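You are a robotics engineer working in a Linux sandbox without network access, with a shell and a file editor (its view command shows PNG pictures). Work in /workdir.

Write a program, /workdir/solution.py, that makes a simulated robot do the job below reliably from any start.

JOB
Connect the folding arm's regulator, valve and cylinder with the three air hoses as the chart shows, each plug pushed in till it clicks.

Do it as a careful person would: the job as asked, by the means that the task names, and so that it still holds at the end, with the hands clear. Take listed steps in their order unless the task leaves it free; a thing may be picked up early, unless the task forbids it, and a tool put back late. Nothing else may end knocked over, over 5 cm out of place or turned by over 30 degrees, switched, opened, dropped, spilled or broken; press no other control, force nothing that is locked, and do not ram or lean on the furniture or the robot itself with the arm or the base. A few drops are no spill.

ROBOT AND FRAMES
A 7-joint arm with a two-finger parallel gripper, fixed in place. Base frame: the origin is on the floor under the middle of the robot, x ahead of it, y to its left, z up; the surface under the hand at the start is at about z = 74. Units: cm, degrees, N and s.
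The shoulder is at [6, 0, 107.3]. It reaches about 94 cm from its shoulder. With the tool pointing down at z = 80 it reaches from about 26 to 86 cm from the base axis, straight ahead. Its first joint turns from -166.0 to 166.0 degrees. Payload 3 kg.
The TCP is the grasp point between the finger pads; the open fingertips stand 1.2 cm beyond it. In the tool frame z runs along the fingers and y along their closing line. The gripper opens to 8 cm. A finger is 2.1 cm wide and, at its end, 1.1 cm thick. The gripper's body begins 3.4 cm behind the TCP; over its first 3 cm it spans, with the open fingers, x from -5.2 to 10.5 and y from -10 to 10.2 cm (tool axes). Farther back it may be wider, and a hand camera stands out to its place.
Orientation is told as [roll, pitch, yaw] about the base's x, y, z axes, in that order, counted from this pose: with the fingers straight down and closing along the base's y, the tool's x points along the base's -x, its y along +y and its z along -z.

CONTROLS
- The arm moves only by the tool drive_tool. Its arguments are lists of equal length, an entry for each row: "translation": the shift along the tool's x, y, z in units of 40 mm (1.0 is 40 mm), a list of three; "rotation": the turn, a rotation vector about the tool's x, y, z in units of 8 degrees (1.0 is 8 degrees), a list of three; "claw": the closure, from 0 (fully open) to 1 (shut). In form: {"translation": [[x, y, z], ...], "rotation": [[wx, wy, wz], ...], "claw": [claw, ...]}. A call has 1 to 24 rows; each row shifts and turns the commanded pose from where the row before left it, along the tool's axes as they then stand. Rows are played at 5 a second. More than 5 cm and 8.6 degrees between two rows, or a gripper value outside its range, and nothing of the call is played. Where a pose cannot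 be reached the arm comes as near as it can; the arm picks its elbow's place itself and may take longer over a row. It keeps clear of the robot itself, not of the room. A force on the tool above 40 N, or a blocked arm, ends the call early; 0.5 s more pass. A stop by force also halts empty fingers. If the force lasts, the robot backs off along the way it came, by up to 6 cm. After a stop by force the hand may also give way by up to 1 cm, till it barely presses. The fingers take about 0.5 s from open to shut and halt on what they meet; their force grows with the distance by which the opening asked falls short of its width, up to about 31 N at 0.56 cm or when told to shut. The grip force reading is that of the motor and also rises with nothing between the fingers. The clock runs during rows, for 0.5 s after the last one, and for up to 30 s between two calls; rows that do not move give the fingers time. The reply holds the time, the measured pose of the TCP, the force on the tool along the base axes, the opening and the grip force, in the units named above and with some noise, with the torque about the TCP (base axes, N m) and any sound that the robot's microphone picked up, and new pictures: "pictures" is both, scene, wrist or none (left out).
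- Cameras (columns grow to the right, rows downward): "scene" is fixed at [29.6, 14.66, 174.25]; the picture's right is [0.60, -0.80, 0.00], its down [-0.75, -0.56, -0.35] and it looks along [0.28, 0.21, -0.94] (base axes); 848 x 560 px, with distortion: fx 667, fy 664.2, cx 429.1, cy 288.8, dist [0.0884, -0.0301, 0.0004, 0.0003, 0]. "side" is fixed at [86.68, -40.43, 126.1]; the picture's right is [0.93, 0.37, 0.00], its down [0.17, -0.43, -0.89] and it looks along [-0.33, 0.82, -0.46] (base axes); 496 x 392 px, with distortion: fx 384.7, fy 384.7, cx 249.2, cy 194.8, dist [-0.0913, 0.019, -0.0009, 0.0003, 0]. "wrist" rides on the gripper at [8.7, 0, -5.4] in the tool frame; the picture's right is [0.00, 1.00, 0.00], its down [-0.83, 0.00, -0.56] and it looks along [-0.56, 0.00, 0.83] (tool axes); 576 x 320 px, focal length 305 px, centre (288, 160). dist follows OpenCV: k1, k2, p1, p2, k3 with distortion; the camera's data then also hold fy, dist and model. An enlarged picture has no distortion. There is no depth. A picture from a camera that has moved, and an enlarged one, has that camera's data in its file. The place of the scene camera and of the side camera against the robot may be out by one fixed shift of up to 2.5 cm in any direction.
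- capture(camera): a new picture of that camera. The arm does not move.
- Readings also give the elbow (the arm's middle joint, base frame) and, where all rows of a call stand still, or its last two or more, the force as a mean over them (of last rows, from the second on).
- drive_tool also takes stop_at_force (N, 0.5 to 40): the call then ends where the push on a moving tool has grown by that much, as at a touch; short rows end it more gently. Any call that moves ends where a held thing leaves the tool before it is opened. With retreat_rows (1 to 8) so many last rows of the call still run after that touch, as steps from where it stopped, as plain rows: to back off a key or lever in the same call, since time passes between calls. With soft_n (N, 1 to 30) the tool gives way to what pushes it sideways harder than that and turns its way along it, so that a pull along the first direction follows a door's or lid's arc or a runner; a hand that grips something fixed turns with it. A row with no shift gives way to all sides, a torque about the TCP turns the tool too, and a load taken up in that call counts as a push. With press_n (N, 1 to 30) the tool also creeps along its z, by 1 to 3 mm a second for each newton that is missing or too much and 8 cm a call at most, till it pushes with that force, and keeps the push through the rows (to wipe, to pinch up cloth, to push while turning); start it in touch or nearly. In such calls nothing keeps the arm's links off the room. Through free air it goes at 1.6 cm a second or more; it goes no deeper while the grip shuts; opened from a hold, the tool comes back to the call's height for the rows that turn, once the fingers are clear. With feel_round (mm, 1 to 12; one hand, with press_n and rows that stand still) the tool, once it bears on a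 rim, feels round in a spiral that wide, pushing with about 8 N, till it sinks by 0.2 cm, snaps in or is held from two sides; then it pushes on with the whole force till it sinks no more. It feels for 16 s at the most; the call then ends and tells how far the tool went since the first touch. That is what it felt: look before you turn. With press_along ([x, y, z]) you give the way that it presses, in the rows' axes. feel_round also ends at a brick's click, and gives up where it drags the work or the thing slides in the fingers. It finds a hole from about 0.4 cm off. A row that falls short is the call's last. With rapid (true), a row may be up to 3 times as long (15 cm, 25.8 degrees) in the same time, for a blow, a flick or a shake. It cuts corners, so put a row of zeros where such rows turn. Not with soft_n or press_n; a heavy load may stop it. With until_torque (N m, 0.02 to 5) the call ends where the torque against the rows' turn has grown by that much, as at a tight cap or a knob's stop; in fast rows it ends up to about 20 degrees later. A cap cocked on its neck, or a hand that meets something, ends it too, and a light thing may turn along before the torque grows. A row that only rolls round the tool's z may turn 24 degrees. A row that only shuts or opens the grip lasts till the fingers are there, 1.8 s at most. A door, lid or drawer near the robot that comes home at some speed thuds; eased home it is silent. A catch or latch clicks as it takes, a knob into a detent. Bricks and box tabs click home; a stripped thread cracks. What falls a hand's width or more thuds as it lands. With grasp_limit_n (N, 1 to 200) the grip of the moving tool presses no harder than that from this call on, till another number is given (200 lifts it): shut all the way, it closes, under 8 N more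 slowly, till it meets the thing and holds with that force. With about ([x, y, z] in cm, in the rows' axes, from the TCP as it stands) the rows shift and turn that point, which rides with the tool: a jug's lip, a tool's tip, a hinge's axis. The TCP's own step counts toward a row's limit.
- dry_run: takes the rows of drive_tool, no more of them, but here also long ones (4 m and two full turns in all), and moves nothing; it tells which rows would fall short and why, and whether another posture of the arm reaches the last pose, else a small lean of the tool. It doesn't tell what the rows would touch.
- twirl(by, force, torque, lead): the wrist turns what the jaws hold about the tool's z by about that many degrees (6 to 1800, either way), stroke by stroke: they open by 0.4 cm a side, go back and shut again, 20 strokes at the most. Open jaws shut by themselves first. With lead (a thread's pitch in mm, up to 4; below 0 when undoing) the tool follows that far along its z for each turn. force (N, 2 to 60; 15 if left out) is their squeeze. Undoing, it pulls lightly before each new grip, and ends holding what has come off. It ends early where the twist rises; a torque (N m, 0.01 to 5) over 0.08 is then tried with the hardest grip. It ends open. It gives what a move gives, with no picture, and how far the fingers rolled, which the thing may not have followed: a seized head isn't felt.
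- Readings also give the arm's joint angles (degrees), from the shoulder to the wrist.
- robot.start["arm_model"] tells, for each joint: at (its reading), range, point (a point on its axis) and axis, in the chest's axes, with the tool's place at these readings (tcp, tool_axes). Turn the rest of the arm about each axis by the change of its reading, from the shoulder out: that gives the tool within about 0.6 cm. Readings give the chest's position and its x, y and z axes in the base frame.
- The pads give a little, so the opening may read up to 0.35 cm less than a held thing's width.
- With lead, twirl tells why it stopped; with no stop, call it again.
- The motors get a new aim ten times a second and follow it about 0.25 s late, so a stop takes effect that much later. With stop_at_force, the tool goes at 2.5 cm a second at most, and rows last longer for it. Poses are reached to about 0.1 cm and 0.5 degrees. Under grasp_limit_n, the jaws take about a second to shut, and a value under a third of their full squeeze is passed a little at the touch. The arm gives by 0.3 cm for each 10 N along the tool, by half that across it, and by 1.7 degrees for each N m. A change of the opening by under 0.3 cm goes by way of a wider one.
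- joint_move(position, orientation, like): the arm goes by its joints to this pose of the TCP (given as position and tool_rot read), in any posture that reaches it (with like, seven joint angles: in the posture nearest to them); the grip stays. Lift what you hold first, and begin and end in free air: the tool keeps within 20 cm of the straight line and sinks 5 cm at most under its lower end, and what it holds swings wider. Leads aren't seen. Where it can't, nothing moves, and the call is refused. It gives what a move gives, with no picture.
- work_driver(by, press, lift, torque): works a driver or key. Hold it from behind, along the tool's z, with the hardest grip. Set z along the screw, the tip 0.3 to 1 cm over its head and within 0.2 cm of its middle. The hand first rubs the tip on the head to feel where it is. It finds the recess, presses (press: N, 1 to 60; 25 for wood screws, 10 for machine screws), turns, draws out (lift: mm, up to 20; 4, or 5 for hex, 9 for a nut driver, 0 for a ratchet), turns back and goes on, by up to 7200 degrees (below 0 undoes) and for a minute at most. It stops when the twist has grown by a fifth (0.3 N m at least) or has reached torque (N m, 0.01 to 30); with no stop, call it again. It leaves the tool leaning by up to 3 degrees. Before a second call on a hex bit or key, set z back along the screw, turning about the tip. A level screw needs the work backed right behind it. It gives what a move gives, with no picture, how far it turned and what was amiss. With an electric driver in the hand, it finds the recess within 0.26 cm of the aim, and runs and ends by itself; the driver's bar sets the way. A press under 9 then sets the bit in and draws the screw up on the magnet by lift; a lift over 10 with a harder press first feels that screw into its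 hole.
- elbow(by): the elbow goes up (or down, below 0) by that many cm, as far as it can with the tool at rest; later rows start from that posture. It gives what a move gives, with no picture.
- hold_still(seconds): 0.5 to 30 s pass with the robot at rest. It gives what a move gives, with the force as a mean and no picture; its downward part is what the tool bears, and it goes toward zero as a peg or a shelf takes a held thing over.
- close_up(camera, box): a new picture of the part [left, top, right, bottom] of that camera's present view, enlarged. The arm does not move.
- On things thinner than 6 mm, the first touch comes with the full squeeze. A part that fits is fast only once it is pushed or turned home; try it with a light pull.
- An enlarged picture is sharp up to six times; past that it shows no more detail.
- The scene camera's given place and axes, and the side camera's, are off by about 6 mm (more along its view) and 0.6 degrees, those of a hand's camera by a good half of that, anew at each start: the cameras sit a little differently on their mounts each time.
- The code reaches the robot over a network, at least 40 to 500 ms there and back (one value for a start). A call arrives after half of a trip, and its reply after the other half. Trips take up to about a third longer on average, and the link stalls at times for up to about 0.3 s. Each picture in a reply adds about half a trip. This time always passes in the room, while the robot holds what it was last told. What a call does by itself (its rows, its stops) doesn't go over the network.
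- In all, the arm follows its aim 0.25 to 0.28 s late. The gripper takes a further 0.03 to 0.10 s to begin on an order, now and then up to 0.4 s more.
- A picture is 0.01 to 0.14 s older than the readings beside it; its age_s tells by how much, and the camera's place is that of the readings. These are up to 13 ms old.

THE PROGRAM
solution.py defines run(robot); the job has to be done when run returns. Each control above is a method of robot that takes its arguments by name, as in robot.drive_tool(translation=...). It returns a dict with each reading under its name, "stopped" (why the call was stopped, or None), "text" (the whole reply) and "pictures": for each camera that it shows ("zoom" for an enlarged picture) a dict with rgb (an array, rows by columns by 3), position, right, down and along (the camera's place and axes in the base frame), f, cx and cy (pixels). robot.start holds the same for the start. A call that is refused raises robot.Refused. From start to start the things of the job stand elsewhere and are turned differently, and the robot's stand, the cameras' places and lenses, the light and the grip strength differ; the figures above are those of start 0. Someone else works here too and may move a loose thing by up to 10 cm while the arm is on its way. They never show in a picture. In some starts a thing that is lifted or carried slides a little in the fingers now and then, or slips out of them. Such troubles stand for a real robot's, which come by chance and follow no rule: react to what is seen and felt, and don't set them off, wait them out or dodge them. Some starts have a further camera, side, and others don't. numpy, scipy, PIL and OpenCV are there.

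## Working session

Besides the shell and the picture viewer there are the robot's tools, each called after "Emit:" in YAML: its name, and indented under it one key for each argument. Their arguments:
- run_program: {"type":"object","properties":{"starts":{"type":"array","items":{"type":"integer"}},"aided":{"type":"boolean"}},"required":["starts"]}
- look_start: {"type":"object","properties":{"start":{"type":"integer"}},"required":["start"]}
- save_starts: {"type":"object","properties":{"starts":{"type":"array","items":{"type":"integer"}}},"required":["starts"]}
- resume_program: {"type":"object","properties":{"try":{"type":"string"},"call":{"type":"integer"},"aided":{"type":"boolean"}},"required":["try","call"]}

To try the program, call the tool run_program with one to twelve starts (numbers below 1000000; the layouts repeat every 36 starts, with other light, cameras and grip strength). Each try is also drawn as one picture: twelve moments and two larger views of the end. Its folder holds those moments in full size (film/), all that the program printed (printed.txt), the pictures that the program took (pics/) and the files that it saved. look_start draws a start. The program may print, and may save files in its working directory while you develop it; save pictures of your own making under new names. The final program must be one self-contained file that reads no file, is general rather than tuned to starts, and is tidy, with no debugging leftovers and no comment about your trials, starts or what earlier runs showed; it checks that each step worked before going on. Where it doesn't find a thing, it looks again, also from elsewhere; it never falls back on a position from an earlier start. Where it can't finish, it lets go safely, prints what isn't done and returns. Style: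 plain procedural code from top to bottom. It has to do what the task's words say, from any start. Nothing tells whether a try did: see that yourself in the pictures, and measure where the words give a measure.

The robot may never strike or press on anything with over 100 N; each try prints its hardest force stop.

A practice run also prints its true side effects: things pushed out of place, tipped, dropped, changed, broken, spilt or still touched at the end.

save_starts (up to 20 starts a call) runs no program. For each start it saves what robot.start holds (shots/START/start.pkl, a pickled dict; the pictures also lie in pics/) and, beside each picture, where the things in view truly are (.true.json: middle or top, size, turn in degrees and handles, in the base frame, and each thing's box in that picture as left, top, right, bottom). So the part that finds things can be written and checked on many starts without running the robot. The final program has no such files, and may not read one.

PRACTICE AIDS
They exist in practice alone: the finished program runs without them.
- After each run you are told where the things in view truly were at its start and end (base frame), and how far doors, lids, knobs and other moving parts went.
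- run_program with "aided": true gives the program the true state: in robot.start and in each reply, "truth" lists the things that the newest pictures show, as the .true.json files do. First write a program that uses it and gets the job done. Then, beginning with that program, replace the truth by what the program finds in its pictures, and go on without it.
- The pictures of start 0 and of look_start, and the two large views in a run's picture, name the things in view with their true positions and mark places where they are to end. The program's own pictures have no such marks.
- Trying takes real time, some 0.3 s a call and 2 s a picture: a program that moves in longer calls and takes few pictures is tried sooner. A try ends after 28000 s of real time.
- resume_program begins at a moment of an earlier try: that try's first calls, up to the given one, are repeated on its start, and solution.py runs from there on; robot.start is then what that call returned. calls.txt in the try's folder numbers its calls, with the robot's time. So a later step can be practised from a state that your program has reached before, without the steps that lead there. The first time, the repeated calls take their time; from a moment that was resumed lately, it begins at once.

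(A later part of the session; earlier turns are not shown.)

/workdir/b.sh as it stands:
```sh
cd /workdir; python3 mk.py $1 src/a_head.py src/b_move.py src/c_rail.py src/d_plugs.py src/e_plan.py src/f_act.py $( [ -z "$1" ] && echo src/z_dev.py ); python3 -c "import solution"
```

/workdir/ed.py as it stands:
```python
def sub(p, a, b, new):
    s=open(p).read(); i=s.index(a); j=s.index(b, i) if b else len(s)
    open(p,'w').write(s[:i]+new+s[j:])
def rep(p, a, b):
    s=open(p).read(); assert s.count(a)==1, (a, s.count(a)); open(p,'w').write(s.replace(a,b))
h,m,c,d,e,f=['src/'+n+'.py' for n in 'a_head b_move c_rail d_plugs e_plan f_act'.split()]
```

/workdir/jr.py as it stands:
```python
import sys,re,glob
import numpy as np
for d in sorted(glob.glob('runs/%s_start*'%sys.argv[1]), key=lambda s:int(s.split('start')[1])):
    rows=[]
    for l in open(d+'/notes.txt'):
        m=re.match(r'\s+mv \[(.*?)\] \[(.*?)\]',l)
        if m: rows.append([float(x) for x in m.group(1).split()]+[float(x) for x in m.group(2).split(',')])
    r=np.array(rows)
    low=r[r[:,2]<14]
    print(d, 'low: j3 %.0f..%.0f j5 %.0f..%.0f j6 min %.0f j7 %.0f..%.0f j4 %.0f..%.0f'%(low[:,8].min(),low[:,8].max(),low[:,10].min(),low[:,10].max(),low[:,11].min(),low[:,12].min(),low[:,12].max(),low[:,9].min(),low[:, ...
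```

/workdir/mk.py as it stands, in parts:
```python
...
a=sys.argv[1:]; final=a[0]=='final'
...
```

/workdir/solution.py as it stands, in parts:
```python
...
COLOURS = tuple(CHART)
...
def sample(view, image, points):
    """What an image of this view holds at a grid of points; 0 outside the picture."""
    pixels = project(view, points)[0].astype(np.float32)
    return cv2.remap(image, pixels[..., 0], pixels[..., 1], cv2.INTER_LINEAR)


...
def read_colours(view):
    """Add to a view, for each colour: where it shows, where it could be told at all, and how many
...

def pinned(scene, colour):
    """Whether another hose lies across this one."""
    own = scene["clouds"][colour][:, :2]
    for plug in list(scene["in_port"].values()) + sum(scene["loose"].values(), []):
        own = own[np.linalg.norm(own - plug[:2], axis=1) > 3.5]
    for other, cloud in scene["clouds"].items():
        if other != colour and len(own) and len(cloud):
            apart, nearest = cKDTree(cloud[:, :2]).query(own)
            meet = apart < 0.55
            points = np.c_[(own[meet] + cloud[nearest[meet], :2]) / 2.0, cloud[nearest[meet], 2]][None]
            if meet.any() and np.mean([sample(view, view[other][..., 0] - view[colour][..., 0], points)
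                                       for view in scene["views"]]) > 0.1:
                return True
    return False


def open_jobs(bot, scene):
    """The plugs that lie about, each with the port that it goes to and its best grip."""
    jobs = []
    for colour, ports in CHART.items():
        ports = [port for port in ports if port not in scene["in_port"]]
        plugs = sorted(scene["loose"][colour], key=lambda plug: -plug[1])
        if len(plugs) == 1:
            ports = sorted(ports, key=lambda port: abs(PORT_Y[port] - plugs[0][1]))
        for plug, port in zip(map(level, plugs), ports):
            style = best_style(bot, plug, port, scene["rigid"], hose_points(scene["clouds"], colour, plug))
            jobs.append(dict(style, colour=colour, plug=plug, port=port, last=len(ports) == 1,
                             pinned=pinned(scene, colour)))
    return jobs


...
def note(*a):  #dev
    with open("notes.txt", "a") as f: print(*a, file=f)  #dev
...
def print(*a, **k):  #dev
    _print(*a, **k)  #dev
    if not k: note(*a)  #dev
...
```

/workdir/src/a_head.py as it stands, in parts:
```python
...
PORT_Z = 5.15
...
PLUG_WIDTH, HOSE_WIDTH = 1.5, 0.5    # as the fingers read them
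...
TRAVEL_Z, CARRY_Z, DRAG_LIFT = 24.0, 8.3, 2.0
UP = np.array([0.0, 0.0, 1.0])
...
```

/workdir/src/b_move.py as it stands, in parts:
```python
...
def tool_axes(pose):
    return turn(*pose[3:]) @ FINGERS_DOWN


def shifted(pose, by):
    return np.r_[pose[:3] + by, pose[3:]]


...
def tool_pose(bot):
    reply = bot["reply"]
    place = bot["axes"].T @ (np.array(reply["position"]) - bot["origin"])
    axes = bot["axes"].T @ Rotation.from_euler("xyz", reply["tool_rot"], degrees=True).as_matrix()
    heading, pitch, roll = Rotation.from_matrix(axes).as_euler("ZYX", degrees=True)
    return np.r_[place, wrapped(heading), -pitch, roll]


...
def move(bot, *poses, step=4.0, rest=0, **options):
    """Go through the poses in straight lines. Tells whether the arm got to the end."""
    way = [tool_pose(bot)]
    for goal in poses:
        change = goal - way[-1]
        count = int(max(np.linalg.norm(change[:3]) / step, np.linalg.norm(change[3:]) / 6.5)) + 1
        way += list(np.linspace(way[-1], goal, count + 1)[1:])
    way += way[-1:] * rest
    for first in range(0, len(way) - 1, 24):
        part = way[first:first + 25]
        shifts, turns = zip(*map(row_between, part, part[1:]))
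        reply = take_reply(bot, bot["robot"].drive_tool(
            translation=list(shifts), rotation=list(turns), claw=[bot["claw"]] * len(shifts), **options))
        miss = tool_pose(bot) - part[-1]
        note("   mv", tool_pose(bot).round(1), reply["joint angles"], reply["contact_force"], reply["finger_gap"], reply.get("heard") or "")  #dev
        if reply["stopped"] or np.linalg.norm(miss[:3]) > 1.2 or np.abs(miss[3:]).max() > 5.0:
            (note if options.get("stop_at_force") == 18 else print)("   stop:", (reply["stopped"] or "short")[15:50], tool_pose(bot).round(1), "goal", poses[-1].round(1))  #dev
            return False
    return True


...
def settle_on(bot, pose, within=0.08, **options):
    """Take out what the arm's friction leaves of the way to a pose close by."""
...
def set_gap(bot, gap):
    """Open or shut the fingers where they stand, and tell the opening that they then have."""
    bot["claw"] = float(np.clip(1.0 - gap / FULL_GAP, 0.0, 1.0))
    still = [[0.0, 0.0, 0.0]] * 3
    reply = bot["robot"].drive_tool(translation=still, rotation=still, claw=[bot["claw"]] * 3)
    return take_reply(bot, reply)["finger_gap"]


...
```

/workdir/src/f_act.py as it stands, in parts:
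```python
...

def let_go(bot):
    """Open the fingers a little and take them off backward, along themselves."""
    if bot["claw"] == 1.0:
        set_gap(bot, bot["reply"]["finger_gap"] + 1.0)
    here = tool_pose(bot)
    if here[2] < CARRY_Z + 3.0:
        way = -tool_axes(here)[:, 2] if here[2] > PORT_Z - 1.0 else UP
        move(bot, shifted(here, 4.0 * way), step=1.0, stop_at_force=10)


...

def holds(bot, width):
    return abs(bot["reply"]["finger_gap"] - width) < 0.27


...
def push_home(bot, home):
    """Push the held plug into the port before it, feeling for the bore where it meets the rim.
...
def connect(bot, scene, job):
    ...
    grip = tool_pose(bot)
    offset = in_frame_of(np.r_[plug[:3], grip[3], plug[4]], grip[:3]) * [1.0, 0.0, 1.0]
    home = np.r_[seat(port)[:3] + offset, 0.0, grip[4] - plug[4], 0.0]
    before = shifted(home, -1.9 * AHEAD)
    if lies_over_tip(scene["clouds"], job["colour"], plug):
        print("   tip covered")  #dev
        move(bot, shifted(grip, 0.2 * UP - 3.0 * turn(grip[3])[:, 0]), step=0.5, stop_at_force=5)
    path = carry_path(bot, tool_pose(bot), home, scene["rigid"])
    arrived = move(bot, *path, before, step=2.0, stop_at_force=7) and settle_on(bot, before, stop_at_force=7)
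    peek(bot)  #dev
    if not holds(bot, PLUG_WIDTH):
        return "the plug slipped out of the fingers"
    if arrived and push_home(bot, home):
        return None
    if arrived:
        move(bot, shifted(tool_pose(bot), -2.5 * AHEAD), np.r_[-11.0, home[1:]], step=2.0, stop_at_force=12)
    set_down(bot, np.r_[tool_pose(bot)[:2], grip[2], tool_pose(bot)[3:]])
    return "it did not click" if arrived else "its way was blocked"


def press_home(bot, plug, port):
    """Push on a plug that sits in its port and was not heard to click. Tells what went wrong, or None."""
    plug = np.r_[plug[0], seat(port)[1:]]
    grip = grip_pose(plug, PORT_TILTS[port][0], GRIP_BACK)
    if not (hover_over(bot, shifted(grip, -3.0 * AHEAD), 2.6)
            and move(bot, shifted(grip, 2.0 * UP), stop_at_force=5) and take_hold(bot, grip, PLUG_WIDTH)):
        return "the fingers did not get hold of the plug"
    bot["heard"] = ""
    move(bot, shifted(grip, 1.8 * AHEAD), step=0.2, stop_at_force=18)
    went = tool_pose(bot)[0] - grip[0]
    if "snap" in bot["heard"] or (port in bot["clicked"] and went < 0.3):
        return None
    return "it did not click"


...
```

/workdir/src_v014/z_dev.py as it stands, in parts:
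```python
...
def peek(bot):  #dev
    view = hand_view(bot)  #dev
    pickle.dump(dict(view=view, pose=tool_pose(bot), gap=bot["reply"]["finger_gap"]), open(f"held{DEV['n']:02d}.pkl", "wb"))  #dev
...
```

```bash
cd /workdir; python3 - <<'E'
from ed import *
sub(e,'def pinned','def open_jobs','''def pinned(scene, colour):
    """Whether another hose lies across this one."""
    own = scene["clouds"][colour][:, :3]
    for plug in list(scene["in_port"].values()) + sum(scene["loose"].values(), []):
        own = own[np.linalg.norm(own[:, :2] - plug[:2], axis=1) > 3.5]
    for other, cloud in scene["clouds"].items():
        if other != colour and len(own) and len(cloud):
            apart, nearest = cKDTree(cloud[:, :2]).query(own[:, :2])
            pairs = np.stack([own, cloud[nearest, :3]])[:, apart < 0.55]
            points = np.c_[pairs[..., :2].mean(axis=0), np.maximum(pairs[..., 2].max(axis=0), 0.9)][None]
            note("   pin", colour, other, points.shape, points.size and np.round([sample(view, view[other][..., 0] - view[colour][..., 0], points).mean() for view in scene["views"]], 2))  #dev
            if points.size and np.mean([sample(view, view[other][..., 0] - view[colour][..., 0], points)
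                                        for view in scene["views"]]) > 0.1:
                return True
    return False


''')
E
sh b.sh; python3 - <<'E'
from solution import *
import solution
solution.note=lambda *a: print(*a) if a[3][1] else None
solution.print=solution._print
from builtins import print
for f in ['013_start1/scene01','013_start3/scene01','014_start3/scene01','014_start3/scene02','014_start3/scene03','013_start6/scene01','013_start8/scene01','014_start14/scene01','014_start11/scene01','014_start13/scene04']:
    d=pickle.load(open(f'runs/{f}.pkl','rb')); d['views']=[read_colours(v) for v in d['views']]
    print(f,[pinned(d,c) for c in COLOURS])
E
```

```text
   pin blue yellow (1, 11, 3) [ 0.    0.    0.6  -0.53 -0.79 -0.74]
   pin yellow blue (1, 5, 3) [ 0.    0.   -0.73  0.17  0.76  0.56]
013_start1/scene01 [False, True, False]
   pin blue yellow (1, 11, 3) [ 0.    0.    0.26 -0.81 -0.93 -0.87]
   pin yellow blue (1, 5, 3) [ 0.    0.   -0.59  0.56  0.91  0.81]
013_start3/scene01 [False, True, False]
   pin blue yellow (1, 11, 3) [ 0.    0.    0.49 -0.71 -0.89 -0.82]
   pin yellow blue (1, 6, 3) [ 0.    0.   -0.31  0.48  0.7   0.82]
014_start3/scene01 [False, True, False]
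   pin blue yellow (1, 17, 3) [-0.75  0.    0.46 -0.25 -0.85 -0.88]
   pin yellow blue (1, 13, 3) [ 0.8   0.   -0.51 -0.59  0.43  0.72]
014_start3/scene02 [False, True, False]
   pin blue yellow (1, 18, 3) [-0.76  0.    0.21 -0.62 -0.89 -0.85]
   pin yellow blue (1, 11, 3) [ 0.72  0.   -0.53 -0.22  0.51  0.66]
   pin red yellow (1, 16, 3) [-0.68 -0.48 -0.23 -0.23  0.    0.  ]
014_start3/scene03 [False, True, False]
   pin yellow red (1, 11, 3) [ 0.23 -0.02 -0.35 -0.23  0.    0.  ]
   pin red yellow (1, 15, 3) [-0.59 -0.56 -0.16 -0.42  0.    0.  ]
013_start6/scene01 [False, False, False]
   pin blue yellow (1, 10, 3) [-0.01  0.   -0.97  0.12  0.82 -0.85]
   pin yellow blue (1, 8, 3) [-0.21  0.    0.85 -0.56 -0.74  0.51]
013_start8/scene01 [False, False, False]
014_start14/scene01 [False, False, False]
014_start11/scene01 [False, False, False]
   pin yellow red (1, 13, 3) [ 0.23  0.18 -0.37 -0.71  0.    0.  ]
   pin red yellow (1, 26, 3) [-0.69 -0.7  -0.26 -0.05  0.    0.  ]
014_start13/scene04 [False, False, False]
```

```bash
cd /workdir; sed -i '/note("   pin"/d' src/e_plan.py; python3 - <<'E'
from ed import *
rep(m,'''(note if options.get("stop_at_force") == 18 else print)("   stop:"''','''(note if options.get("stop_at_force") == 18 or (reply["stopped"] and options.get("stop_at_force", 40) < 7) else print)("   stop:"''')
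E
sh b.sh
```

```text
(no output)
```

Emit:
run_program:
  starts: [3,13,14,15,16,17]
  aided: true

```text
start 3: the program ran to its end; ended at 686 s after 246 calls; force stops 0; side effects: none; picture: runs/017_start3/film.png
truly, at the start (base frame, cm): blue air hose middle [32.7, 29.0, 74.6]; blue hose plug middle [29.9, 43.3, 74.7], turned -34.0 degrees; blue hose plug middle [47.5, 35.3, 74.7], turned -30.0 degrees; red air hose middle [57.3, 8.6, 74.4]; red hose plug middle [66.2, 21.4, 74.7], turned -75.0 degrees; red hose plug middle [71.5, 2.1, 74.7], turned -75.0 degrees; yellow air hose middle [37.1, 23.7, 74.4]; yellow hose plug middle [43.4, 38.1, 74.7], turned -63.0 degrees; yellow hose plug middle [51.8, 20.8, 74.7], turned -60.0 degrees
truly, at the end (base frame, cm): blue air hose middle [36.6, 39.5, 76.8]; blue hose plug middle [40.9, 52.3, 79.2], turned -45.0 degrees; blue hose plug middle [49.4, 43.8, 79.2], turned -45.0 degrees; red air hose middle [51.3, 24.8, 76.8]; red hose plug middle [55.8, 37.4, 79.2], turned -45.0 degrees; red hose plug middle [63.9, 29.3, 79.2], turned -45.0 degrees; yellow air hose middle [55.5, 23.0, 77.0]; yellow hose plug middle [52.6, 40.6, 79.2], turned -45.0 degrees; yellow hose plug middle [73.1, 20.1, 79.2], turned -45.0 degrees; hose chart middle [79.0, 48.5, 87.3], turned -41.0 degrees
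   drag [-8.7 -0.2  1.5 14.7  5.   0. ] [-9.  12.3  1.5 14.7  5.   0. ] 2.4 0.81
P: its plug is drawn into the open
B: clicked
   feel [ 0.12  0.07  0.03  0.16 -0.7  -1.9 ] snap it sank and bears agai
P: clicked
A: clicked
UP: clicked
DOWN: clicked
   drag [-14.3  24.4   1.5  24.1   5.    0. ] [-9.  21.9  1.5 24.1  5.   0. ] 2.4 0.96
OUT: its plug is drawn into the open
OUT: clicked
All six plugs have clicked and sit in their ports.

start 13: the program ran to its end; ended at 649 s after 249 calls; force stops 0; side effects: none; picture: runs/017_start13/film.png
truly, at the start (base frame, cm): blue air hose middle [28.9, 62.3, 74.4]; blue hose plug middle [39.8, 73.5, 74.7], turned -84.0 degrees; blue hose plug middle [41.9, 53.6, 74.7], turned -84.0 degrees; red air hose middle [67.4, 12.9, 74.4]; red hose plug middle [76.0, 25.5, 74.7], turned -76.0 degrees; red hose plug middle [81.8, 6.9, 74.7], turned -73.0 degrees; yellow air hose middle [56.9, 28.6, 74.4]; yellow hose plug middle [53.3, 40.9, 74.7], turned -31.0 degrees; yellow hose plug middle [66.9, 39.4, 74.7], turned -4.0 degrees
truly, at the end (base frame, cm): blue air hose middle [43.8, 46.4, 76.7]; blue hose plug middle [48.0, 59.3, 79.2], turned -45.0 degrees; blue hose plug middle [56.5, 50.8, 79.1], turned -45.0 degrees; red air hose middle [58.3, 31.9, 76.8]; red hose plug middle [62.9, 44.5, 79.2], turned -45.0 degrees; red hose plug middle [71.0, 36.3, 79.2], turned -45.0 degrees; yellow air hose middle [62.6, 30.1, 77.0]; yellow hose plug middle [59.7, 47.6, 79.2], turned -45.0 degrees; yellow hose plug middle [80.2, 27.1, 79.2], turned -45.0 degrees; hose chart middle [83.1, 55.5, 87.3], turned -46.0 degrees
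B: clicked
A: clicked
P: clicked
   drag [ -6.  -13.9   1.7  33.   25.    0. ] [-14.  -20.9   1.7  -3.3  25.    0. ] 1.6 0.53
UP: its plug is drawn into the open
UP: clicked
DOWN: clicked
   drag [-4.1 28.   1.7 11.7 25.   0. ] [-12.7  18.    1.7  11.7  25.    0. ] 1.6 0.69
OUT: its plug is drawn into the open
OUT: clicked
All six plugs have clicked and sit in their ports.

start 14: the program ran to its end; ended at 775 s after 267 calls; force stops 0; side effects: none; picture: runs/017_start14/film.png
truly, at the start (base frame, cm): blue air hose middle [25.2, 29.1, 74.2]; blue hose plug middle [34.6, 41.5, 74.7], turned -77.0 degrees; blue hose plug middle [39.2, 22.1, 74.7], turned -76.0 degrees; red air hose middle [71.0, -7.4, 74.4]; red hose plug middle [64.0, 6.5, 74.7], turned -13.0 degrees; red hose plug middle [83.5, 2.0, 74.7], turned -13.0 degrees; yellow air hose middle [46.4, 18.1, 74.4]; yellow hose plug middle [55.2, 32.3, 74.7], turned -77.0 degrees; yellow hose plug middle [59.7, 12.8, 74.7], turned -77.0 degrees
truly, at the end (base frame, cm): blue air hose middle [43.8, 32.1, 76.7]; blue hose plug middle [47.9, 45.1, 79.2], turned -45.0 degrees; blue hose plug middle [56.5, 36.6, 79.2], turned -44.0 degrees; red air hose middle [58.4, 17.7, 76.8]; red hose plug middle [62.9, 30.3, 79.2], turned -45.0 degrees; red hose plug middle [71.0, 22.2, 79.2], turned -45.0 degrees; yellow air hose middle [63.3, 15.2, 77.4]; yellow hose plug middle [59.7, 33.5, 79.2], turned -44.0 degrees; yellow hose plug middle [80.1, 13.0, 79.2], turned -47.0 degrees; hose chart middle [95.8, 35.8, 87.3], turned -45.0 degrees
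B: clicked
A: clicked
   drag [-23.9   6.6   1.6 -30.4 -15.    0. ] [-13.    4.1   1.6   0.  -15.    0. ] 2.4 0.92
P: its plug is drawn into the open
P: clicked
UP: clicked
   drag [-12.5  24.6   1.5  19.8   5.    0. ] [-9.  14.6  1.5 19.8  5.   0. ] 2.4 0.93
   stop: 4: the held thing left the tool; th [-9.2 14.7  7.5 19.6  5.1  0. ] goal [-9.3 14.6  9.5 19.6  5.1  0. ]
OUT: its plug is drawn into the open
   feel [-0.31  0.11  0.72  1.18 -0.4  -1.7 ]  
   feel [ 0.01 -0.    0.59 -1.02 -0.    1.8 ] snap it sank and bears agai
OUT: clicked
   drag [-16.9 -26.5   1.5 -43.6   5.    0. ] [-20.  -22.5   1.5 -11.    5.    0. ] 1.6 0.15
DOWN: its plug is drawn into the open
DOWN: clicked
All six plugs have clicked and sit in their ports.

start 15: the program ran to its end; ended at 500 s after 206 calls; force stops 0; side effects: none; picture: runs/017_start15/film.png
truly, at the start (base frame, cm): blue air hose middle [26.2, 53.3, 74.4]; blue hose plug middle [33.9, 66.8, 74.7], turned -69.0 degrees; blue hose plug middle [40.9, 48.1, 74.7], turned -69.0 degrees; red air hose middle [52.3, 23.8, 74.4]; red hose plug middle [59.0, 37.9, 74.7], turned -65.0 degrees; red hose plug middle [67.4, 19.8, 74.7], turned -65.0 degrees; yellow air hose middle [48.6, 33.2, 74.6]; yellow hose plug middle [52.3, 48.4, 74.7], turned -53.0 degrees; yellow hose plug middle [64.1, 32.4, 74.7], turned -53.0 degrees
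truly, at the end (base frame, cm): blue air hose middle [40.2, 50.0, 76.7]; blue hose plug middle [44.5, 62.8, 79.2], turned -45.0 degrees; blue hose plug middle [53.0, 54.4, 79.2], turned -45.0 degrees; red air hose middle [54.7, 35.5, 76.7]; red hose plug middle [59.3, 48.0, 79.2], turned -45.0 degrees; red hose plug middle [67.5, 39.9, 79.2], turned -45.0 degrees; yellow air hose middle [59.0, 33.6, 77.3]; yellow hose plug middle [56.2, 51.2, 79.2], turned -45.0 degrees; yellow hose plug middle [76.6, 30.7, 79.2], turned -45.0 degrees; hose chart middle [81.8, 66.5, 87.3], turned -43.0 degrees
   feel [ 0.06  0.07  0.04  0.19 -0.5   0.4 ] snap it sank and bears agai
B: clicked
P: clicked
A: clicked
UP: clicked
OUT: clicked
DOWN: clicked
All six plugs have clicked and sit in their ports.

start 16: the program ran to its end; ended at 463 s after 193 calls; force stops 0; side effects: none; picture: runs/017_start16/film.png
truly, at the start (base frame, cm): blue air hose middle [24.5, 54.5, 74.4]; blue hose plug middle [30.0, 69.1, 74.7], turned -61.0 degrees; blue hose plug middle [39.9, 51.7, 74.7], turned -60.0 degrees; red air hose middle [67.4, 17.3, 74.4]; red hose plug middle [70.3, 32.6, 74.7], turned -51.0 degrees; red hose plug middle [83.0, 17.2, 74.7], turned -51.0 degrees; yellow air hose middle [51.3, 33.7, 74.4]; yellow hose plug middle [52.6, 49.3, 74.7], turned -45.0 degrees; yellow hose plug middle [66.8, 35.1, 74.7], turned -45.0 degrees
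truly, at the end (base frame, cm): blue air hose middle [40.4, 49.8, 76.9]; blue hose plug middle [44.5, 62.8, 79.2], turned -45.0 degrees; blue hose plug middle [53.0, 54.4, 79.2], turned -45.0 degrees; red air hose middle [54.8, 35.4, 76.7]; red hose plug middle [59.3, 48.0, 79.2], turned -45.0 degrees; red hose plug middle [67.5, 39.8, 79.1], turned -45.0 degrees; yellow air hose middle [59.1, 33.7, 76.9]; yellow hose plug middle [56.2, 51.2, 79.2], turned -45.0 degrees; yellow hose plug middle [76.6, 30.7, 79.2], turned -45.0 degrees; hose chart middle [89.9, 49.6, 87.3], turned -45.0 degrees
B: clicked
   feel [ 0.08  0.02  0.27  0.28 -1.6  -0.4 ] snap it sank and bears agai
P: clicked
A: clicked
UP: clicked
OUT: clicked
DOWN: clicked
All six plugs have clicked and sit in their ports.

start 17: the program ran to its end; ended at 483 s after 195 calls; force stops 0; side effects: none; picture: runs/017_start17/film.png
truly, at the start (base frame, cm): blue air hose middle [29.5, 41.9, 74.3]; blue hose plug middle [36.3, 55.9, 74.7], turned -66.0 degrees; blue hose plug middle [44.6, 37.7, 74.7], turned -66.0 degrees; red air hose middle [60.0, 7.1, 74.3]; red hose plug middle [58.6, 22.8, 74.8], turned -35.0 degrees; red hose plug middle [75.9, 10.4, 74.7], turned -41.0 degrees; yellow air hose middle [55.2, 23.9, 74.4]; yellow hose plug middle [55.3, 39.5, 74.7], turned -40.0 degrees; yellow hose plug middle [70.6, 26.5, 74.7], turned -40.0 degrees
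truly, at the end (base frame, cm): blue air hose middle [47.3, 42.9, 76.7]; blue hose plug middle [51.6, 55.8, 79.2], turned -45.0 degrees; blue hose plug middle [60.0, 47.3, 79.2], turned -45.0 degrees; red air hose middle [61.8, 28.4, 76.8]; red hose plug middle [66.4, 40.9, 79.2], turned -46.0 degrees; red hose plug middle [74.5, 32.8, 79.2], turned -45.0 degrees; yellow air hose middle [66.2, 26.5, 77.0]; yellow hose plug middle [63.2, 44.1, 79.2], turned -45.0 degrees; yellow hose plug middle [83.7, 23.6, 79.2], turned -45.0 degrees; hose chart middle [91.4, 48.6, 87.3], turned -45.0 degrees
B: clicked
P: clicked
   stop: 2: the force on the tool changed by [-2.  -4.4  6.3 -0.4 22.4 -0.4] goal [-2.2 -4.5  6.2  0.  21.9  0. ]
   feel [-0.03  0.11  0.08 -1.66  0.2   0.5 ] snap it sank and bears agai
A: clicked
UP: clicked
OUT: clicked
DOWN: clicked
All six plugs have clicked and sit in their ports.
```

```bash
cd /workdir; python3 jr.py 017; for s in 3 14 15 16 17; do echo == $s; awk '/hover/{h=$0} /^   down/{d=$0} /^   gap/{g=$0} /^   push/{if($0 !~ /snap/){print h; print d, g; print $0}}' runs/017_start$s/notes.txt | cut -c1-200; done; grep -B8 -A6 "held thing left" runs/017_start14/notes.txt | cut -c1-150
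```

```text
runs/017_start3 low: j3 -27..34 j5 -40..36 j6 min -25 j7 -60..58 j4 105..154 | all: j3 -116..48 j5 -40..57 j7 -99..86
runs/017_start13 low: j3 -24..16 j5 -32..55 j6 min -13 j7 -81..75 j4 79..131 | all: j3 -58..34 j5 -32..56 j7 -91..84
runs/017_start14 low: j3 -30..36 j5 -30..67 j6 min -25 j7 -113..46 j4 87..147 | all: j3 -66..49 j5 -30..67 j7 -113..78
runs/017_start15 low: j3 -23..15 j5 -25..16 j6 min -4 j7 -24..64 j4 87..134 | all: j3 -45..34 j5 -25..39 j7 -89..88
runs/017_start16 low: j3 -23..11 j5 -36..28 j6 min -4 j7 -41..64 j4 86..134 | all: j3 -54..38 j5 -36..51 j7 -88..89
runs/017_start17 low: j3 -30..24 j5 -13..36 j6 min -15 j7 -58..36 j4 69..143 | all: j3 -47..30 j5 -15..36 j7 -100..79
== 3
   hover [-10.27  12.44   0.68  32.62  -0.  ] [0.09 0.1  0.07 0.15 0.08] [-10.19  12.45   0.69  32.06   0.  ]
   down [-0.03 -0.05  0.08 -0.26 -0.    0.1 ]    gap 1.55
   push [-1.32  0.01 -0.19 -0.04 -0.6   0.4 ] 
== 14
   hover [-6.98 18.33  0.75 -6.31 -2.45] [0.09 0.08 0.1  0.14 0.09] [-6.9  18.33  0.71 -8.02  0.  ]
   down [-0.05 -0.11 -0.01 -0.02 -0.    0.  ]    gap 1.55
   push [-0.6   0.05  0.12 -0.12 -0.2   0.4 ] 
== 15
   hover [-6.    0.79  0.7  -7.98 -0.62] [0.08 0.08 0.1  0.06 0.05 0.09 0.06] [-5.99  0.86  0.71 -8.01  0.  ]
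   down [ 0.22  0.08  0.09  0.07 -0.2  -0.3 ]    gap 1.55
   push [-1.35 -0.09 -0.02 -0.21 -0.7  -0.1 ] 
== 16
   hover [-12.39  11.95   0.71 -15.01  -0.64] [0.06 0.07 0.08 0.14 0.08] [-12.34  11.91   0.66 -15.02   0.  ]
   down [ 0.07 -0.18  0.07 -0.2  -0.1   0.2 ]    gap 1.54
   push [-1.32 -0.04 -0.15 -0.02 -0.5   0.1 ] 
== 17
   hover [-17.34  -9.79   0.82  12.45  -5.45] [0.09 0.05 0.05 0.07 0.07] [-17.31  -9.76   0.79  12.04  -4.  ]
   down [ 0.21 -0.04  0.04  0.09 -0.1  -0.1 ]    gap 1.54
   push [-0.21 -0.01  0.1   0.34  0.1   0.1 ] 
   mv [-12.5  24.6   1.5  19.9   5.    0. ] [63.7, 30.5, -4.8, 134.8, 16.3, 10.3, -21.1] [-0.9, -0.2, -0.2] 2.41 
   down [-0.01 -0.02 -0.    0.12 -0.    0.  ]
   gap 1.56
   mv [-9.2 15.7  3.5 19.6  5.   0. ] [54.4, 29.4, -6.2, 131.2, 16.7, 15.3, -31.4] [-0.6, 0.2, 0.2] 1.56 
   mv [-8.9 14.8  3.5 19.6  5.1  0. ] [53.2, 29.7, -6.0, 130.6, 16.6, 15.6, -32.3] [-0.6, -0.6, 0.5] 1.56 
   mv [-9.  14.7  1.5 19.6  5.   0. ] [52.1, 32.6, -4.7, 129.7, 17.3, 13.5, -33.0] [-0.1, -0.2, -0.5] 1.56 
   mv [-9.  14.7  5.5 19.6  5.1  0. ] [53.8, 26.6, -6.9, 131.6, 15.1, 17.7, -31.1] [-0.6, -0.6, -0.6] 2.6 
   mv [-9.2 14.7  7.5 19.6  5.1  0. ] [54.4, 23.4, -7.9, 132.7, 13.7, 19.8, -30.0] [-0.3, -0.5, 1.2] 2.55 
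   stop: 4: the held thing left the tool; th [-9.2 14.7  7.5 19.6  5.1  0. ] goal [-9.3 14.6  9.5 19.6  5.1  0. ]
OUT: its plug is drawn into the open
   mv [-9.1 14.7 24.1 19.6  5.   0. ] [55.9, 2.6, -10.9, 131.1, 3.3, 41.7, -21.9] [-0.6, -0.1, -0.3] 2.54 thud
   mv [ -0.   -3.8  33.3 -90.   -0.   -0.1] [51.0, 20.0, -25.8, 93.5, 9.2, 68.7, 68.2] [0.2, 0.0, 0.3] 2.54 
   mv [-18.2 -39.4  35.4  -9.8 -15.1   0. ] [10.9, 41.1, -23.8, 56.2, 4.9, 96.4, -44.0] [-0.4, 0.0, -1.2] 2.54 
   mv [-25.4 -17.   34.   -0.1  -3.   -0.2] [25.5, -9.9, -19.0, 127.5, -5.8, 64.2, -35.4] [-0.3, 0.4, 0.5] 2.54 
   mv [-11.9   5.1  35.4  -0.  -25.    0.2] [37.7, 9.4, -1.7, 100.4, -3.4, 94.9, -8.5] [-0.6, 0.6, 0.0] 2.54 
```

```bash
cd /workdir; python3 - <<'E'
from ed import *
sub(f,'def let_go','def holds','''def let_go(bot, wider=1.0):
    """Open the fingers by this much and take them off the thing."""
    if bot["claw"] == 1.0:
        set_gap(bot, bot["reply"]["finger_gap"] + wider)
    here = tool_pose(bot)
    if here[2] < CARRY_Z:
        way = -tool_axes(here)[:, 2] if here[2] > PORT_Z - 1.0 else UP
        move(bot, shifted(here, 4.0 * way), step=1.0, stop_at_force=10)


def set_down(bot, height):
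    """Lower what the hand holds until it lies on the bench or on something, and let go of it."""
    here = tool_pose(bot)
    move(bot, np.r_[here[:2], height, here[3:]], step=0.4, stop_at_force=4)
    let_go(bot, 2.4)


''')
sub(f,'    arrived = move(bot, *path, before','def press_home','''    if move(bot, *path, before, step=2.0, stop_at_force=7):
        settle_on(bot, before, stop_at_force=7)
    peek(bot)  #dev
    if not holds(bot, PLUG_WIDTH):
        return "the plug slipped out of the fingers"
    arrived = np.linalg.norm(tool_pose(bot)[:3] - before[:3]) < 1.3
    if arrived and push_home(bot, home):
        return None
    here = tool_pose(bot)
    move(bot, np.r_[min(here[0], -10.0), here[1:]], step=1.0, stop_at_force=12)
    set_down(bot, grip[2])
    return "it did not click" if arrived else "its way was blocked"


''')
rep(f,'set_down(bot, np.r_[tool_pose(bot)[:2], grip[2], tool_pose(bot)[3:]])','set_down(bot, grip[2])')
E
sh b.sh; python3 - <<'E'
import pickle,glob,json,numpy as np
for d in sorted(glob.glob('/workdir/runs/01[2-7]_start*')):
    s=d.split('start')[1]
    try: sc=pickle.load(open(d+'/scene01.pkl','rb'))
    except: continue
    t=json.load(open(glob.glob(f'/workdir/shots/{s}/pics/*scene*.true.json')[0]))['things']
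    out=[]
    for c,pl in sc['loose'].items():
        for p in pl:
            w=sc['origin']+sc['axes']@p[:3]
            out.append(min(np.linalg.norm(np.array(x['centre'])[:2]-w[:2]) for x in t if x['name']==c+' hose plug'))
    print(d[-12:],len(out),np.round(max(out),1),end=' | ')
E
grep -l "no longer" runs/*/printed.txt
```

```text
s/012_start0 6 0.4 | s/012_start1 6 0.3 | s/012_start2 6 0.4 | s/012_start3 6 0.3 | s/012_start4 6 0.4 | s/012_start5 6 0.4 | s/013_start1 6 0.3 | s/013_start3 6 0.4 | s/013_start5 6 0.4 | s/013_start6 6 0.3 | s/013_start7 6 0.3 | s/013_start8 6 0.4 | /014_start10 6 0.6 | /014_start11 6 0.3 | /014_start12 6 0.4 | /014_start13 6 0.3 | /014_start14 6 0.4 | s/014_start3 6 0.3 | s/014_start9 6 0.3 | /017_start13 6 0.3 | /017_start14 6 0.4 | /017_start15 6 0.3 | /017_start16 6 0.3 | /017_start17 6 0.3 | s/017_start3 6 0.3 | runs/012_start3/printed.txt
```

Emit:
run_program:
  starts: [18,19,20,21,22,23,24,25]
  aided: true

```text
start 18: the program ran to its end; ended at 535 s after 198 calls; force stops 0; side effects: none; picture: runs/018_start18/film.png
truly, at the start (base frame, cm): blue air hose middle [21.9, 58.5, 74.4]; blue hose plug middle [28.0, 72.9, 74.7], turned -63.0 degrees; blue hose plug middle [37.2, 55.1, 74.7], turned -63.0 degrees; red air hose middle [68.3, 6.1, 74.4]; red hose plug middle [64.7, 21.3, 74.7], turned -27.0 degrees; red hose plug middle [82.6, 12.4, 74.7], turned -27.0 degrees; yellow air hose middle [42.2, 30.6, 74.4]; yellow hose plug middle [43.0, 46.2, 74.7], turned -43.0 degrees; yellow hose plug middle [57.6, 32.5, 74.7], turned -43.0 degrees
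truly, at the end (base frame, cm): blue air hose middle [36.7, 46.5, 76.7]; blue hose plug middle [41.0, 59.3, 79.2], turned -45.0 degrees; blue hose plug middle [49.4, 50.8, 79.2], turned -45.0 degrees; red air hose middle [51.2, 31.9, 76.7]; red hose plug middle [55.8, 44.5, 79.2], turned -45.0 degrees; red hose plug middle [63.9, 36.3, 79.2], turned -45.0 degrees; yellow air hose middle [55.5, 30.1, 76.9]; yellow hose plug middle [52.6, 47.6, 79.2], turned -45.0 degrees; yellow hose plug middle [73.1, 27.1, 79.1], turned -46.0 degrees; hose chart middle [79.9, 56.8, 87.3], turned -52.0 degrees
B: clicked
A: clicked
P: clicked
UP: clicked
OUT: clicked
   feel [ 0.09 -0.02 -0.03 -0.05 -0.3   0.  ] snap it sank and bears agai
DOWN: clicked
All six plugs have clicked and sit in their ports.

start 19: the program ran to its end; ended at 753 s after 291 calls; force stops 0; side effects: none; picture: runs/018_start19/film.png
truly, at the start (base frame, cm): blue air hose middle [29.1, 42.5, 74.4]; blue hose plug middle [38.0, 55.4, 74.7], turned -74.0 degrees; blue hose plug middle [43.4, 36.1, 74.7], turned -74.0 degrees; red air hose middle [76.4, -4.0, 74.4]; red hose plug middle [71.1, 10.6, 74.7], turned -20.0 degrees; red hose plug middle [89.9, 3.8, 74.7], turned -20.0 degrees; yellow air hose middle [49.1, 26.2, 74.4]; yellow hose plug middle [54.5, 40.9, 74.7], turned -60.0 degrees; yellow hose plug middle [64.5, 23.5, 74.7], turned -60.0 degrees
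truly, at the end (base frame, cm): blue air hose middle [47.3, 35.9, 76.7]; blue hose plug middle [51.5, 48.7, 79.2], turned -45.0 degrees; blue hose plug middle [60.0, 40.2, 79.2], turned -45.0 degrees; red air hose middle [61.9, 21.3, 76.7]; red hose plug middle [66.4, 33.9, 79.2], turned -45.0 degrees; red hose plug middle [74.5, 25.7, 79.1], turned -45.0 degrees; yellow air hose middle [66.1, 19.5, 76.9]; yellow hose plug middle [63.2, 37.0, 79.2], turned -45.0 degrees; yellow hose plug middle [83.7, 16.5, 79.1], turned -46.0 degrees; hose chart middle [93.7, 43.3, 87.3], turned -38.0 degrees
   stop: 3: the held thing left the tool; th [ -5.3   9.1   5.5 -14.3  21.9   0.1] goal [-3.8  0.   6.2  0.  21.9  0. ]
B: the plug slipped out of the fingers
B: clicked
   stop: 7: the held thing left the tool; th [-15.3  12.7   9.1 -24.8  21.7  -0.1] goal [-3.7  4.5  6.1  0.  21.8  0. ]
P: the plug slipped out of the fingers
P: clicked
A: clicked
   stop: 2: the held thing left the tool; th [ -9.1 -15.4   4.6   1.5  20.4  -0.3] goal [ -3.7 -29.    6.1   0.   20.3   0. ]
UP: the plug slipped out of the fingers
UP: clicked
   stop: 3: the held thing left the tool; th [-6.4 30.1  5.1 21.9 30.1  0. ] goal [-3.8 16.5  6.2  0.  30.1  0. ]
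OUT: the plug slipped out of the fingers
OUT: clicked
DOWN: clicked
All six plugs have clicked and sit in their ports.

start 20: the program ran to its end; ended at 707 s after 291 calls; force stops 0; side effects: none; picture: runs/018_start20/film.png
truly, at the start (base frame, cm): blue air hose middle [39.6, 41.0, 74.4]; blue hose plug middle [50.1, 52.6, 74.7], turned -82.0 degrees; blue hose plug middle [52.9, 32.7, 74.7], turned -82.0 degrees; red air hose middle [61.4, 9.2, 74.3]; red hose plug middle [63.9, 24.5, 74.8], turned -49.0 degrees; red hose plug middle [77.0, 9.5, 74.7], turned -49.0 degrees; yellow air hose middle [56.0, 31.5, 74.4]; yellow hose plug middle [54.4, 44.6, 74.7], turned -41.0 degrees; yellow hose plug middle [69.6, 31.6, 74.7], turned -40.0 degrees
truly, at the end (base frame, cm): blue air hose middle [47.3, 42.9, 76.7]; blue hose plug middle [51.6, 55.8, 79.2], turned -45.0 degrees; blue hose plug middle [60.0, 47.3, 79.2], turned -45.0 degrees; red air hose middle [61.8, 28.4, 76.9]; red hose plug middle [66.4, 40.9, 79.2], turned -45.0 degrees; red hose plug middle [74.5, 32.8, 79.1], turned -45.0 degrees; yellow air hose middle [68.0, 28.7, 77.8]; yellow hose plug middle [63.2, 44.1, 79.2], turned -44.0 degrees; yellow hose plug middle [83.7, 23.6, 79.2], turned -46.0 degrees
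   drag [-20.6   2.5   1.6 -36.  -15.    0. ] [-22.   11.9   1.6   1.3 -15.    0. ] 1.6 0.51
P: its plug is drawn into the open
B: clicked
P: clicked
   drag [-22.1 -13.7   1.5  -7.7   5.    0. ] [-20.4 -18.7   1.5  -7.7   5.    0. ] 1.6 0.34
A: its hose did not come all the way
   drag [-20.8 -15.5   1.6  -7.6 -15.    0. ] [-23.2  -3.    1.6  -7.6 -15.    0. ] 1.6 0.29
A: its plug is drawn into the open
A: clicked
UP: clicked
   stop: 4: the held thing left the tool; th [ -4.2  17.2   7.9 -27.5  29.7   0.3] goal [-3.7 16.5  6.3  0.  29.7  0. ]
OUT: the plug slipped out of the fingers
OUT: clicked
DOWN: clicked
All six plugs have clicked and sit in their ports.

start 21: the program ran to its end; ended at 492 s after 191 calls; force stops 0; side effects: none; picture: runs/018_start21/film.png
truly, at the start (base frame, cm): blue air hose middle [28.2, 35.4, 74.4]; blue hose plug middle [24.8, 50.6, 74.7], turned -27.0 degrees; blue hose plug middle [42.6, 41.5, 74.7], turned -27.0 degrees; red air hose middle [62.0, 0.7, 74.4]; red hose plug middle [61.5, 14.6, 74.7], turned -42.0 degrees; red hose plug middle [75.8, 6.9, 74.7], turned -27.0 degrees; yellow air hose middle [46.7, 18.2, 74.4]; yellow hose plug middle [44.1, 33.5, 74.7], turned -29.0 degrees; yellow hose plug middle [61.4, 23.7, 74.7], turned -32.0 degrees
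truly, at the end (base frame, cm): blue air hose middle [36.7, 39.4, 76.7]; blue hose plug middle [40.9, 52.3, 79.2], turned -45.0 degrees; blue hose plug middle [49.4, 43.8, 79.2], turned -45.0 degrees; red air hose middle [51.3, 24.8, 76.8]; red hose plug middle [55.8, 37.4, 79.2], turned -45.0 degrees; red hose plug middle [63.9, 29.3, 79.2], turned -45.0 degrees; yellow air hose middle [55.5, 23.1, 76.9]; yellow hose plug middle [52.6, 40.6, 79.2], turned -45.0 degrees; yellow hose plug middle [73.1, 20.1, 79.1], turned -45.0 degrees; hose chart middle [87.4, 42.0, 87.3], turned -54.0 degrees
B: clicked
P: clicked
A: clicked
UP: clicked
OUT: clicked
DOWN: clicked
All six plugs have clicked and sit in their ports.

start 22: the program ran to its end; ended at 503 s after 199 calls; force stops 0; side effects: none; picture: runs/018_start22/film.png
truly, at the start (base frame, cm): blue air hose middle [22.4, 46.8, 74.4]; blue hose plug middle [31.8, 59.3, 74.7], turned -77.0 degrees; blue hose plug middle [36.4, 39.8, 74.7], turned -77.0 degrees; red air hose middle [59.7, -0.3, 74.4]; red hose plug middle [67.3, 13.3, 74.7], turned -69.0 degrees; red hose plug middle [74.4, -5.4, 74.7], turned -69.0 degrees; yellow air hose middle [45.6, 20.6, 74.4]; yellow hose plug middle [53.7, 34.0, 74.7], turned -71.0 degrees; yellow hose plug middle [60.1, 15.0, 74.7], turned -71.0 degrees
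truly, at the end (base frame, cm): blue air hose middle [40.2, 35.8, 76.6]; blue hose plug middle [44.5, 48.7, 79.1], turned -46.0 degrees; blue hose plug middle [53.0, 40.2, 79.2], turned -45.0 degrees; red air hose middle [54.7, 21.3, 77.0]; red hose plug middle [59.3, 33.9, 79.2], turned -45.0 degrees; red hose plug middle [67.5, 25.7, 79.2], turned -44.0 degrees; yellow air hose middle [59.1, 19.5, 77.0]; yellow hose plug middle [56.2, 37.0, 79.2], turned -45.0 degrees; yellow hose plug middle [76.6, 16.5, 79.2], turned -45.0 degrees; hose chart middle [83.8, 48.8, 87.3], turned -40.0 degrees
B: clicked
A: clicked
P: clicked
UP: clicked
OUT: clicked
   feel [-0.02 -0.06  0.3  -0.16 -1.1   0.1 ] snap it sank and bears agai
DOWN: clicked
All six plugs have clicked and sit in their ports.

start 23: the program ran to its end; ended at 479 s after 190 calls; force stops 0; side effects: none; picture: runs/018_start23/film.png
truly, at the start (base frame, cm): blue air hose middle [26.5, 40.5, 74.4]; blue hose plug middle [23.6, 55.9, 74.7], turned -29.0 degrees; blue hose plug middle [41.0, 46.1, 74.7], turned -29.0 degrees; red air hose middle [60.1, 0.1, 74.4]; red hose plug middle [61.3, 15.7, 74.7], turned -44.0 degrees; red hose plug middle [75.6, 1.7, 74.7], turned -44.0 degrees; yellow air hose middle [39.2, 25.7, 74.4]; yellow hose plug middle [44.9, 40.2, 74.7], turned -61.0 degrees; yellow hose plug middle [54.5, 22.6, 74.7], turned -61.0 degrees
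truly, at the end (base frame, cm): blue air hose middle [36.7, 39.4, 76.7]; blue hose plug middle [40.9, 52.3, 79.2], turned -45.0 degrees; blue hose plug middle [49.4, 43.8, 79.2], turned -45.0 degrees; red air hose middle [51.3, 24.8, 76.8]; red hose plug middle [55.8, 37.4, 79.2], turned -45.0 degrees; red hose plug middle [63.9, 29.3, 79.2], turned -45.0 degrees; yellow air hose middle [55.4, 23.1, 76.8]; yellow hose plug middle [52.6, 40.6, 79.2], turned -45.0 degrees; yellow hose plug middle [73.1, 20.1, 79.1], turned -45.0 degrees; hose chart middle [79.6, 48.4, 87.3], turned -46.0 degrees
B: clicked
P: clicked
A: clicked
UP: clicked
OUT: clicked
DOWN: clicked
All six plugs have clicked and sit in their ports.

start 24: the program ran to its end; ended at 607 s after 223 calls; force stops 0; side effects: none; picture: runs/018_start24/film.png
truly, at the start (base frame, cm): blue air hose middle [28.8, 43.4, 74.5]; blue hose plug middle [30.8, 58.5, 74.7], turned -48.0 degrees; blue hose plug middle [44.4, 44.5, 74.7], turned -48.0 degrees; red air hose middle [64.0, 18.8, 74.4]; red hose plug middle [67.4, 34.1, 74.7], turned -52.0 degrees; red hose plug middle [79.6, 18.2, 74.7], turned -52.0 degrees; yellow air hose middle [37.7, 40.0, 74.4]; yellow hose plug middle [46.9, 52.6, 74.7], turned -76.0 degrees; yellow hose plug middle [51.7, 33.2, 74.7], turned -76.0 degrees
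truly, at the end (base frame, cm): blue air hose middle [40.2, 51.7, 77.5]; blue hose plug middle [40.9, 66.4, 79.2], turned -45.0 degrees; blue hose plug middle [49.4, 57.9, 79.2], turned -44.0 degrees; red air hose middle [51.5, 38.7, 76.8]; red hose plug middle [55.8, 51.5, 79.2], turned -45.0 degrees; red hose plug middle [63.9, 43.4, 79.2], turned -45.0 degrees; yellow air hose middle [54.9, 38.2, 77.0]; yellow hose plug middle [52.6, 54.7, 79.2], turned -45.0 degrees; yellow hose plug middle [73.1, 34.2, 79.2], turned -46.0 degrees; hose chart middle [79.5, 66.8, 87.3], turned -43.0 degrees
   drag [ -6.9   2.7   1.5 -30.6   5.    0. ] [-9.  10.2  1.5  0.   5.   0. ] 2.4 0.49
B: its plug is drawn into the open
P: clicked
B: clicked
A: clicked
UP: clicked
OUT: clicked
DOWN: clicked
All six plugs have clicked and sit in their ports.

start 25: the program ran to its end; ended at 558 s after 189 calls; force stops 0; side effects: none; picture: runs/018_start25/film.png
truly, at the start (base frame, cm): blue air hose middle [23.4, 41.6, 74.4]; blue hose plug middle [31.5, 54.8, 74.7], turned -71.0 degrees; blue hose plug middle [37.8, 36.6, 74.7], turned -68.0 degrees; red air hose middle [64.5, 2.1, 74.4]; red hose plug middle [65.3, 17.7, 74.7], turned -43.0 degrees; red hose plug middle [80.0, 4.0, 74.7], turned -43.0 degrees; yellow air hose middle [44.7, 25.7, 74.4]; yellow hose plug middle [44.5, 41.1, 74.7], turned -40.0 degrees; yellow hose plug middle [59.9, 29.0, 74.7], turned -38.0 degrees
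truly, at the end (base frame, cm): blue air hose middle [36.7, 39.4, 76.7]; blue hose plug middle [40.9, 52.3, 79.2], turned -45.0 degrees; blue hose plug middle [49.4, 43.8, 79.2], turned -45.0 degrees; red air hose middle [51.2, 24.9, 76.8]; red hose plug middle [55.8, 37.4, 79.2], turned -45.0 degrees; red hose plug middle [63.9, 29.3, 79.2], turned -45.0 degrees; yellow air hose middle [55.5, 23.0, 76.9]; yellow hose plug middle [52.6, 40.6, 79.2], turned -45.0 degrees; yellow hose plug middle [73.1, 20.1, 79.2], turned -45.0 degrees; hose chart middle [83.9, 45.5, 87.3], turned -44.0 degrees
B: clicked
A: clicked
P: clicked
UP: clicked
OUT: clicked
DOWN: clicked
All six plugs have clicked and sit in their ports.
```

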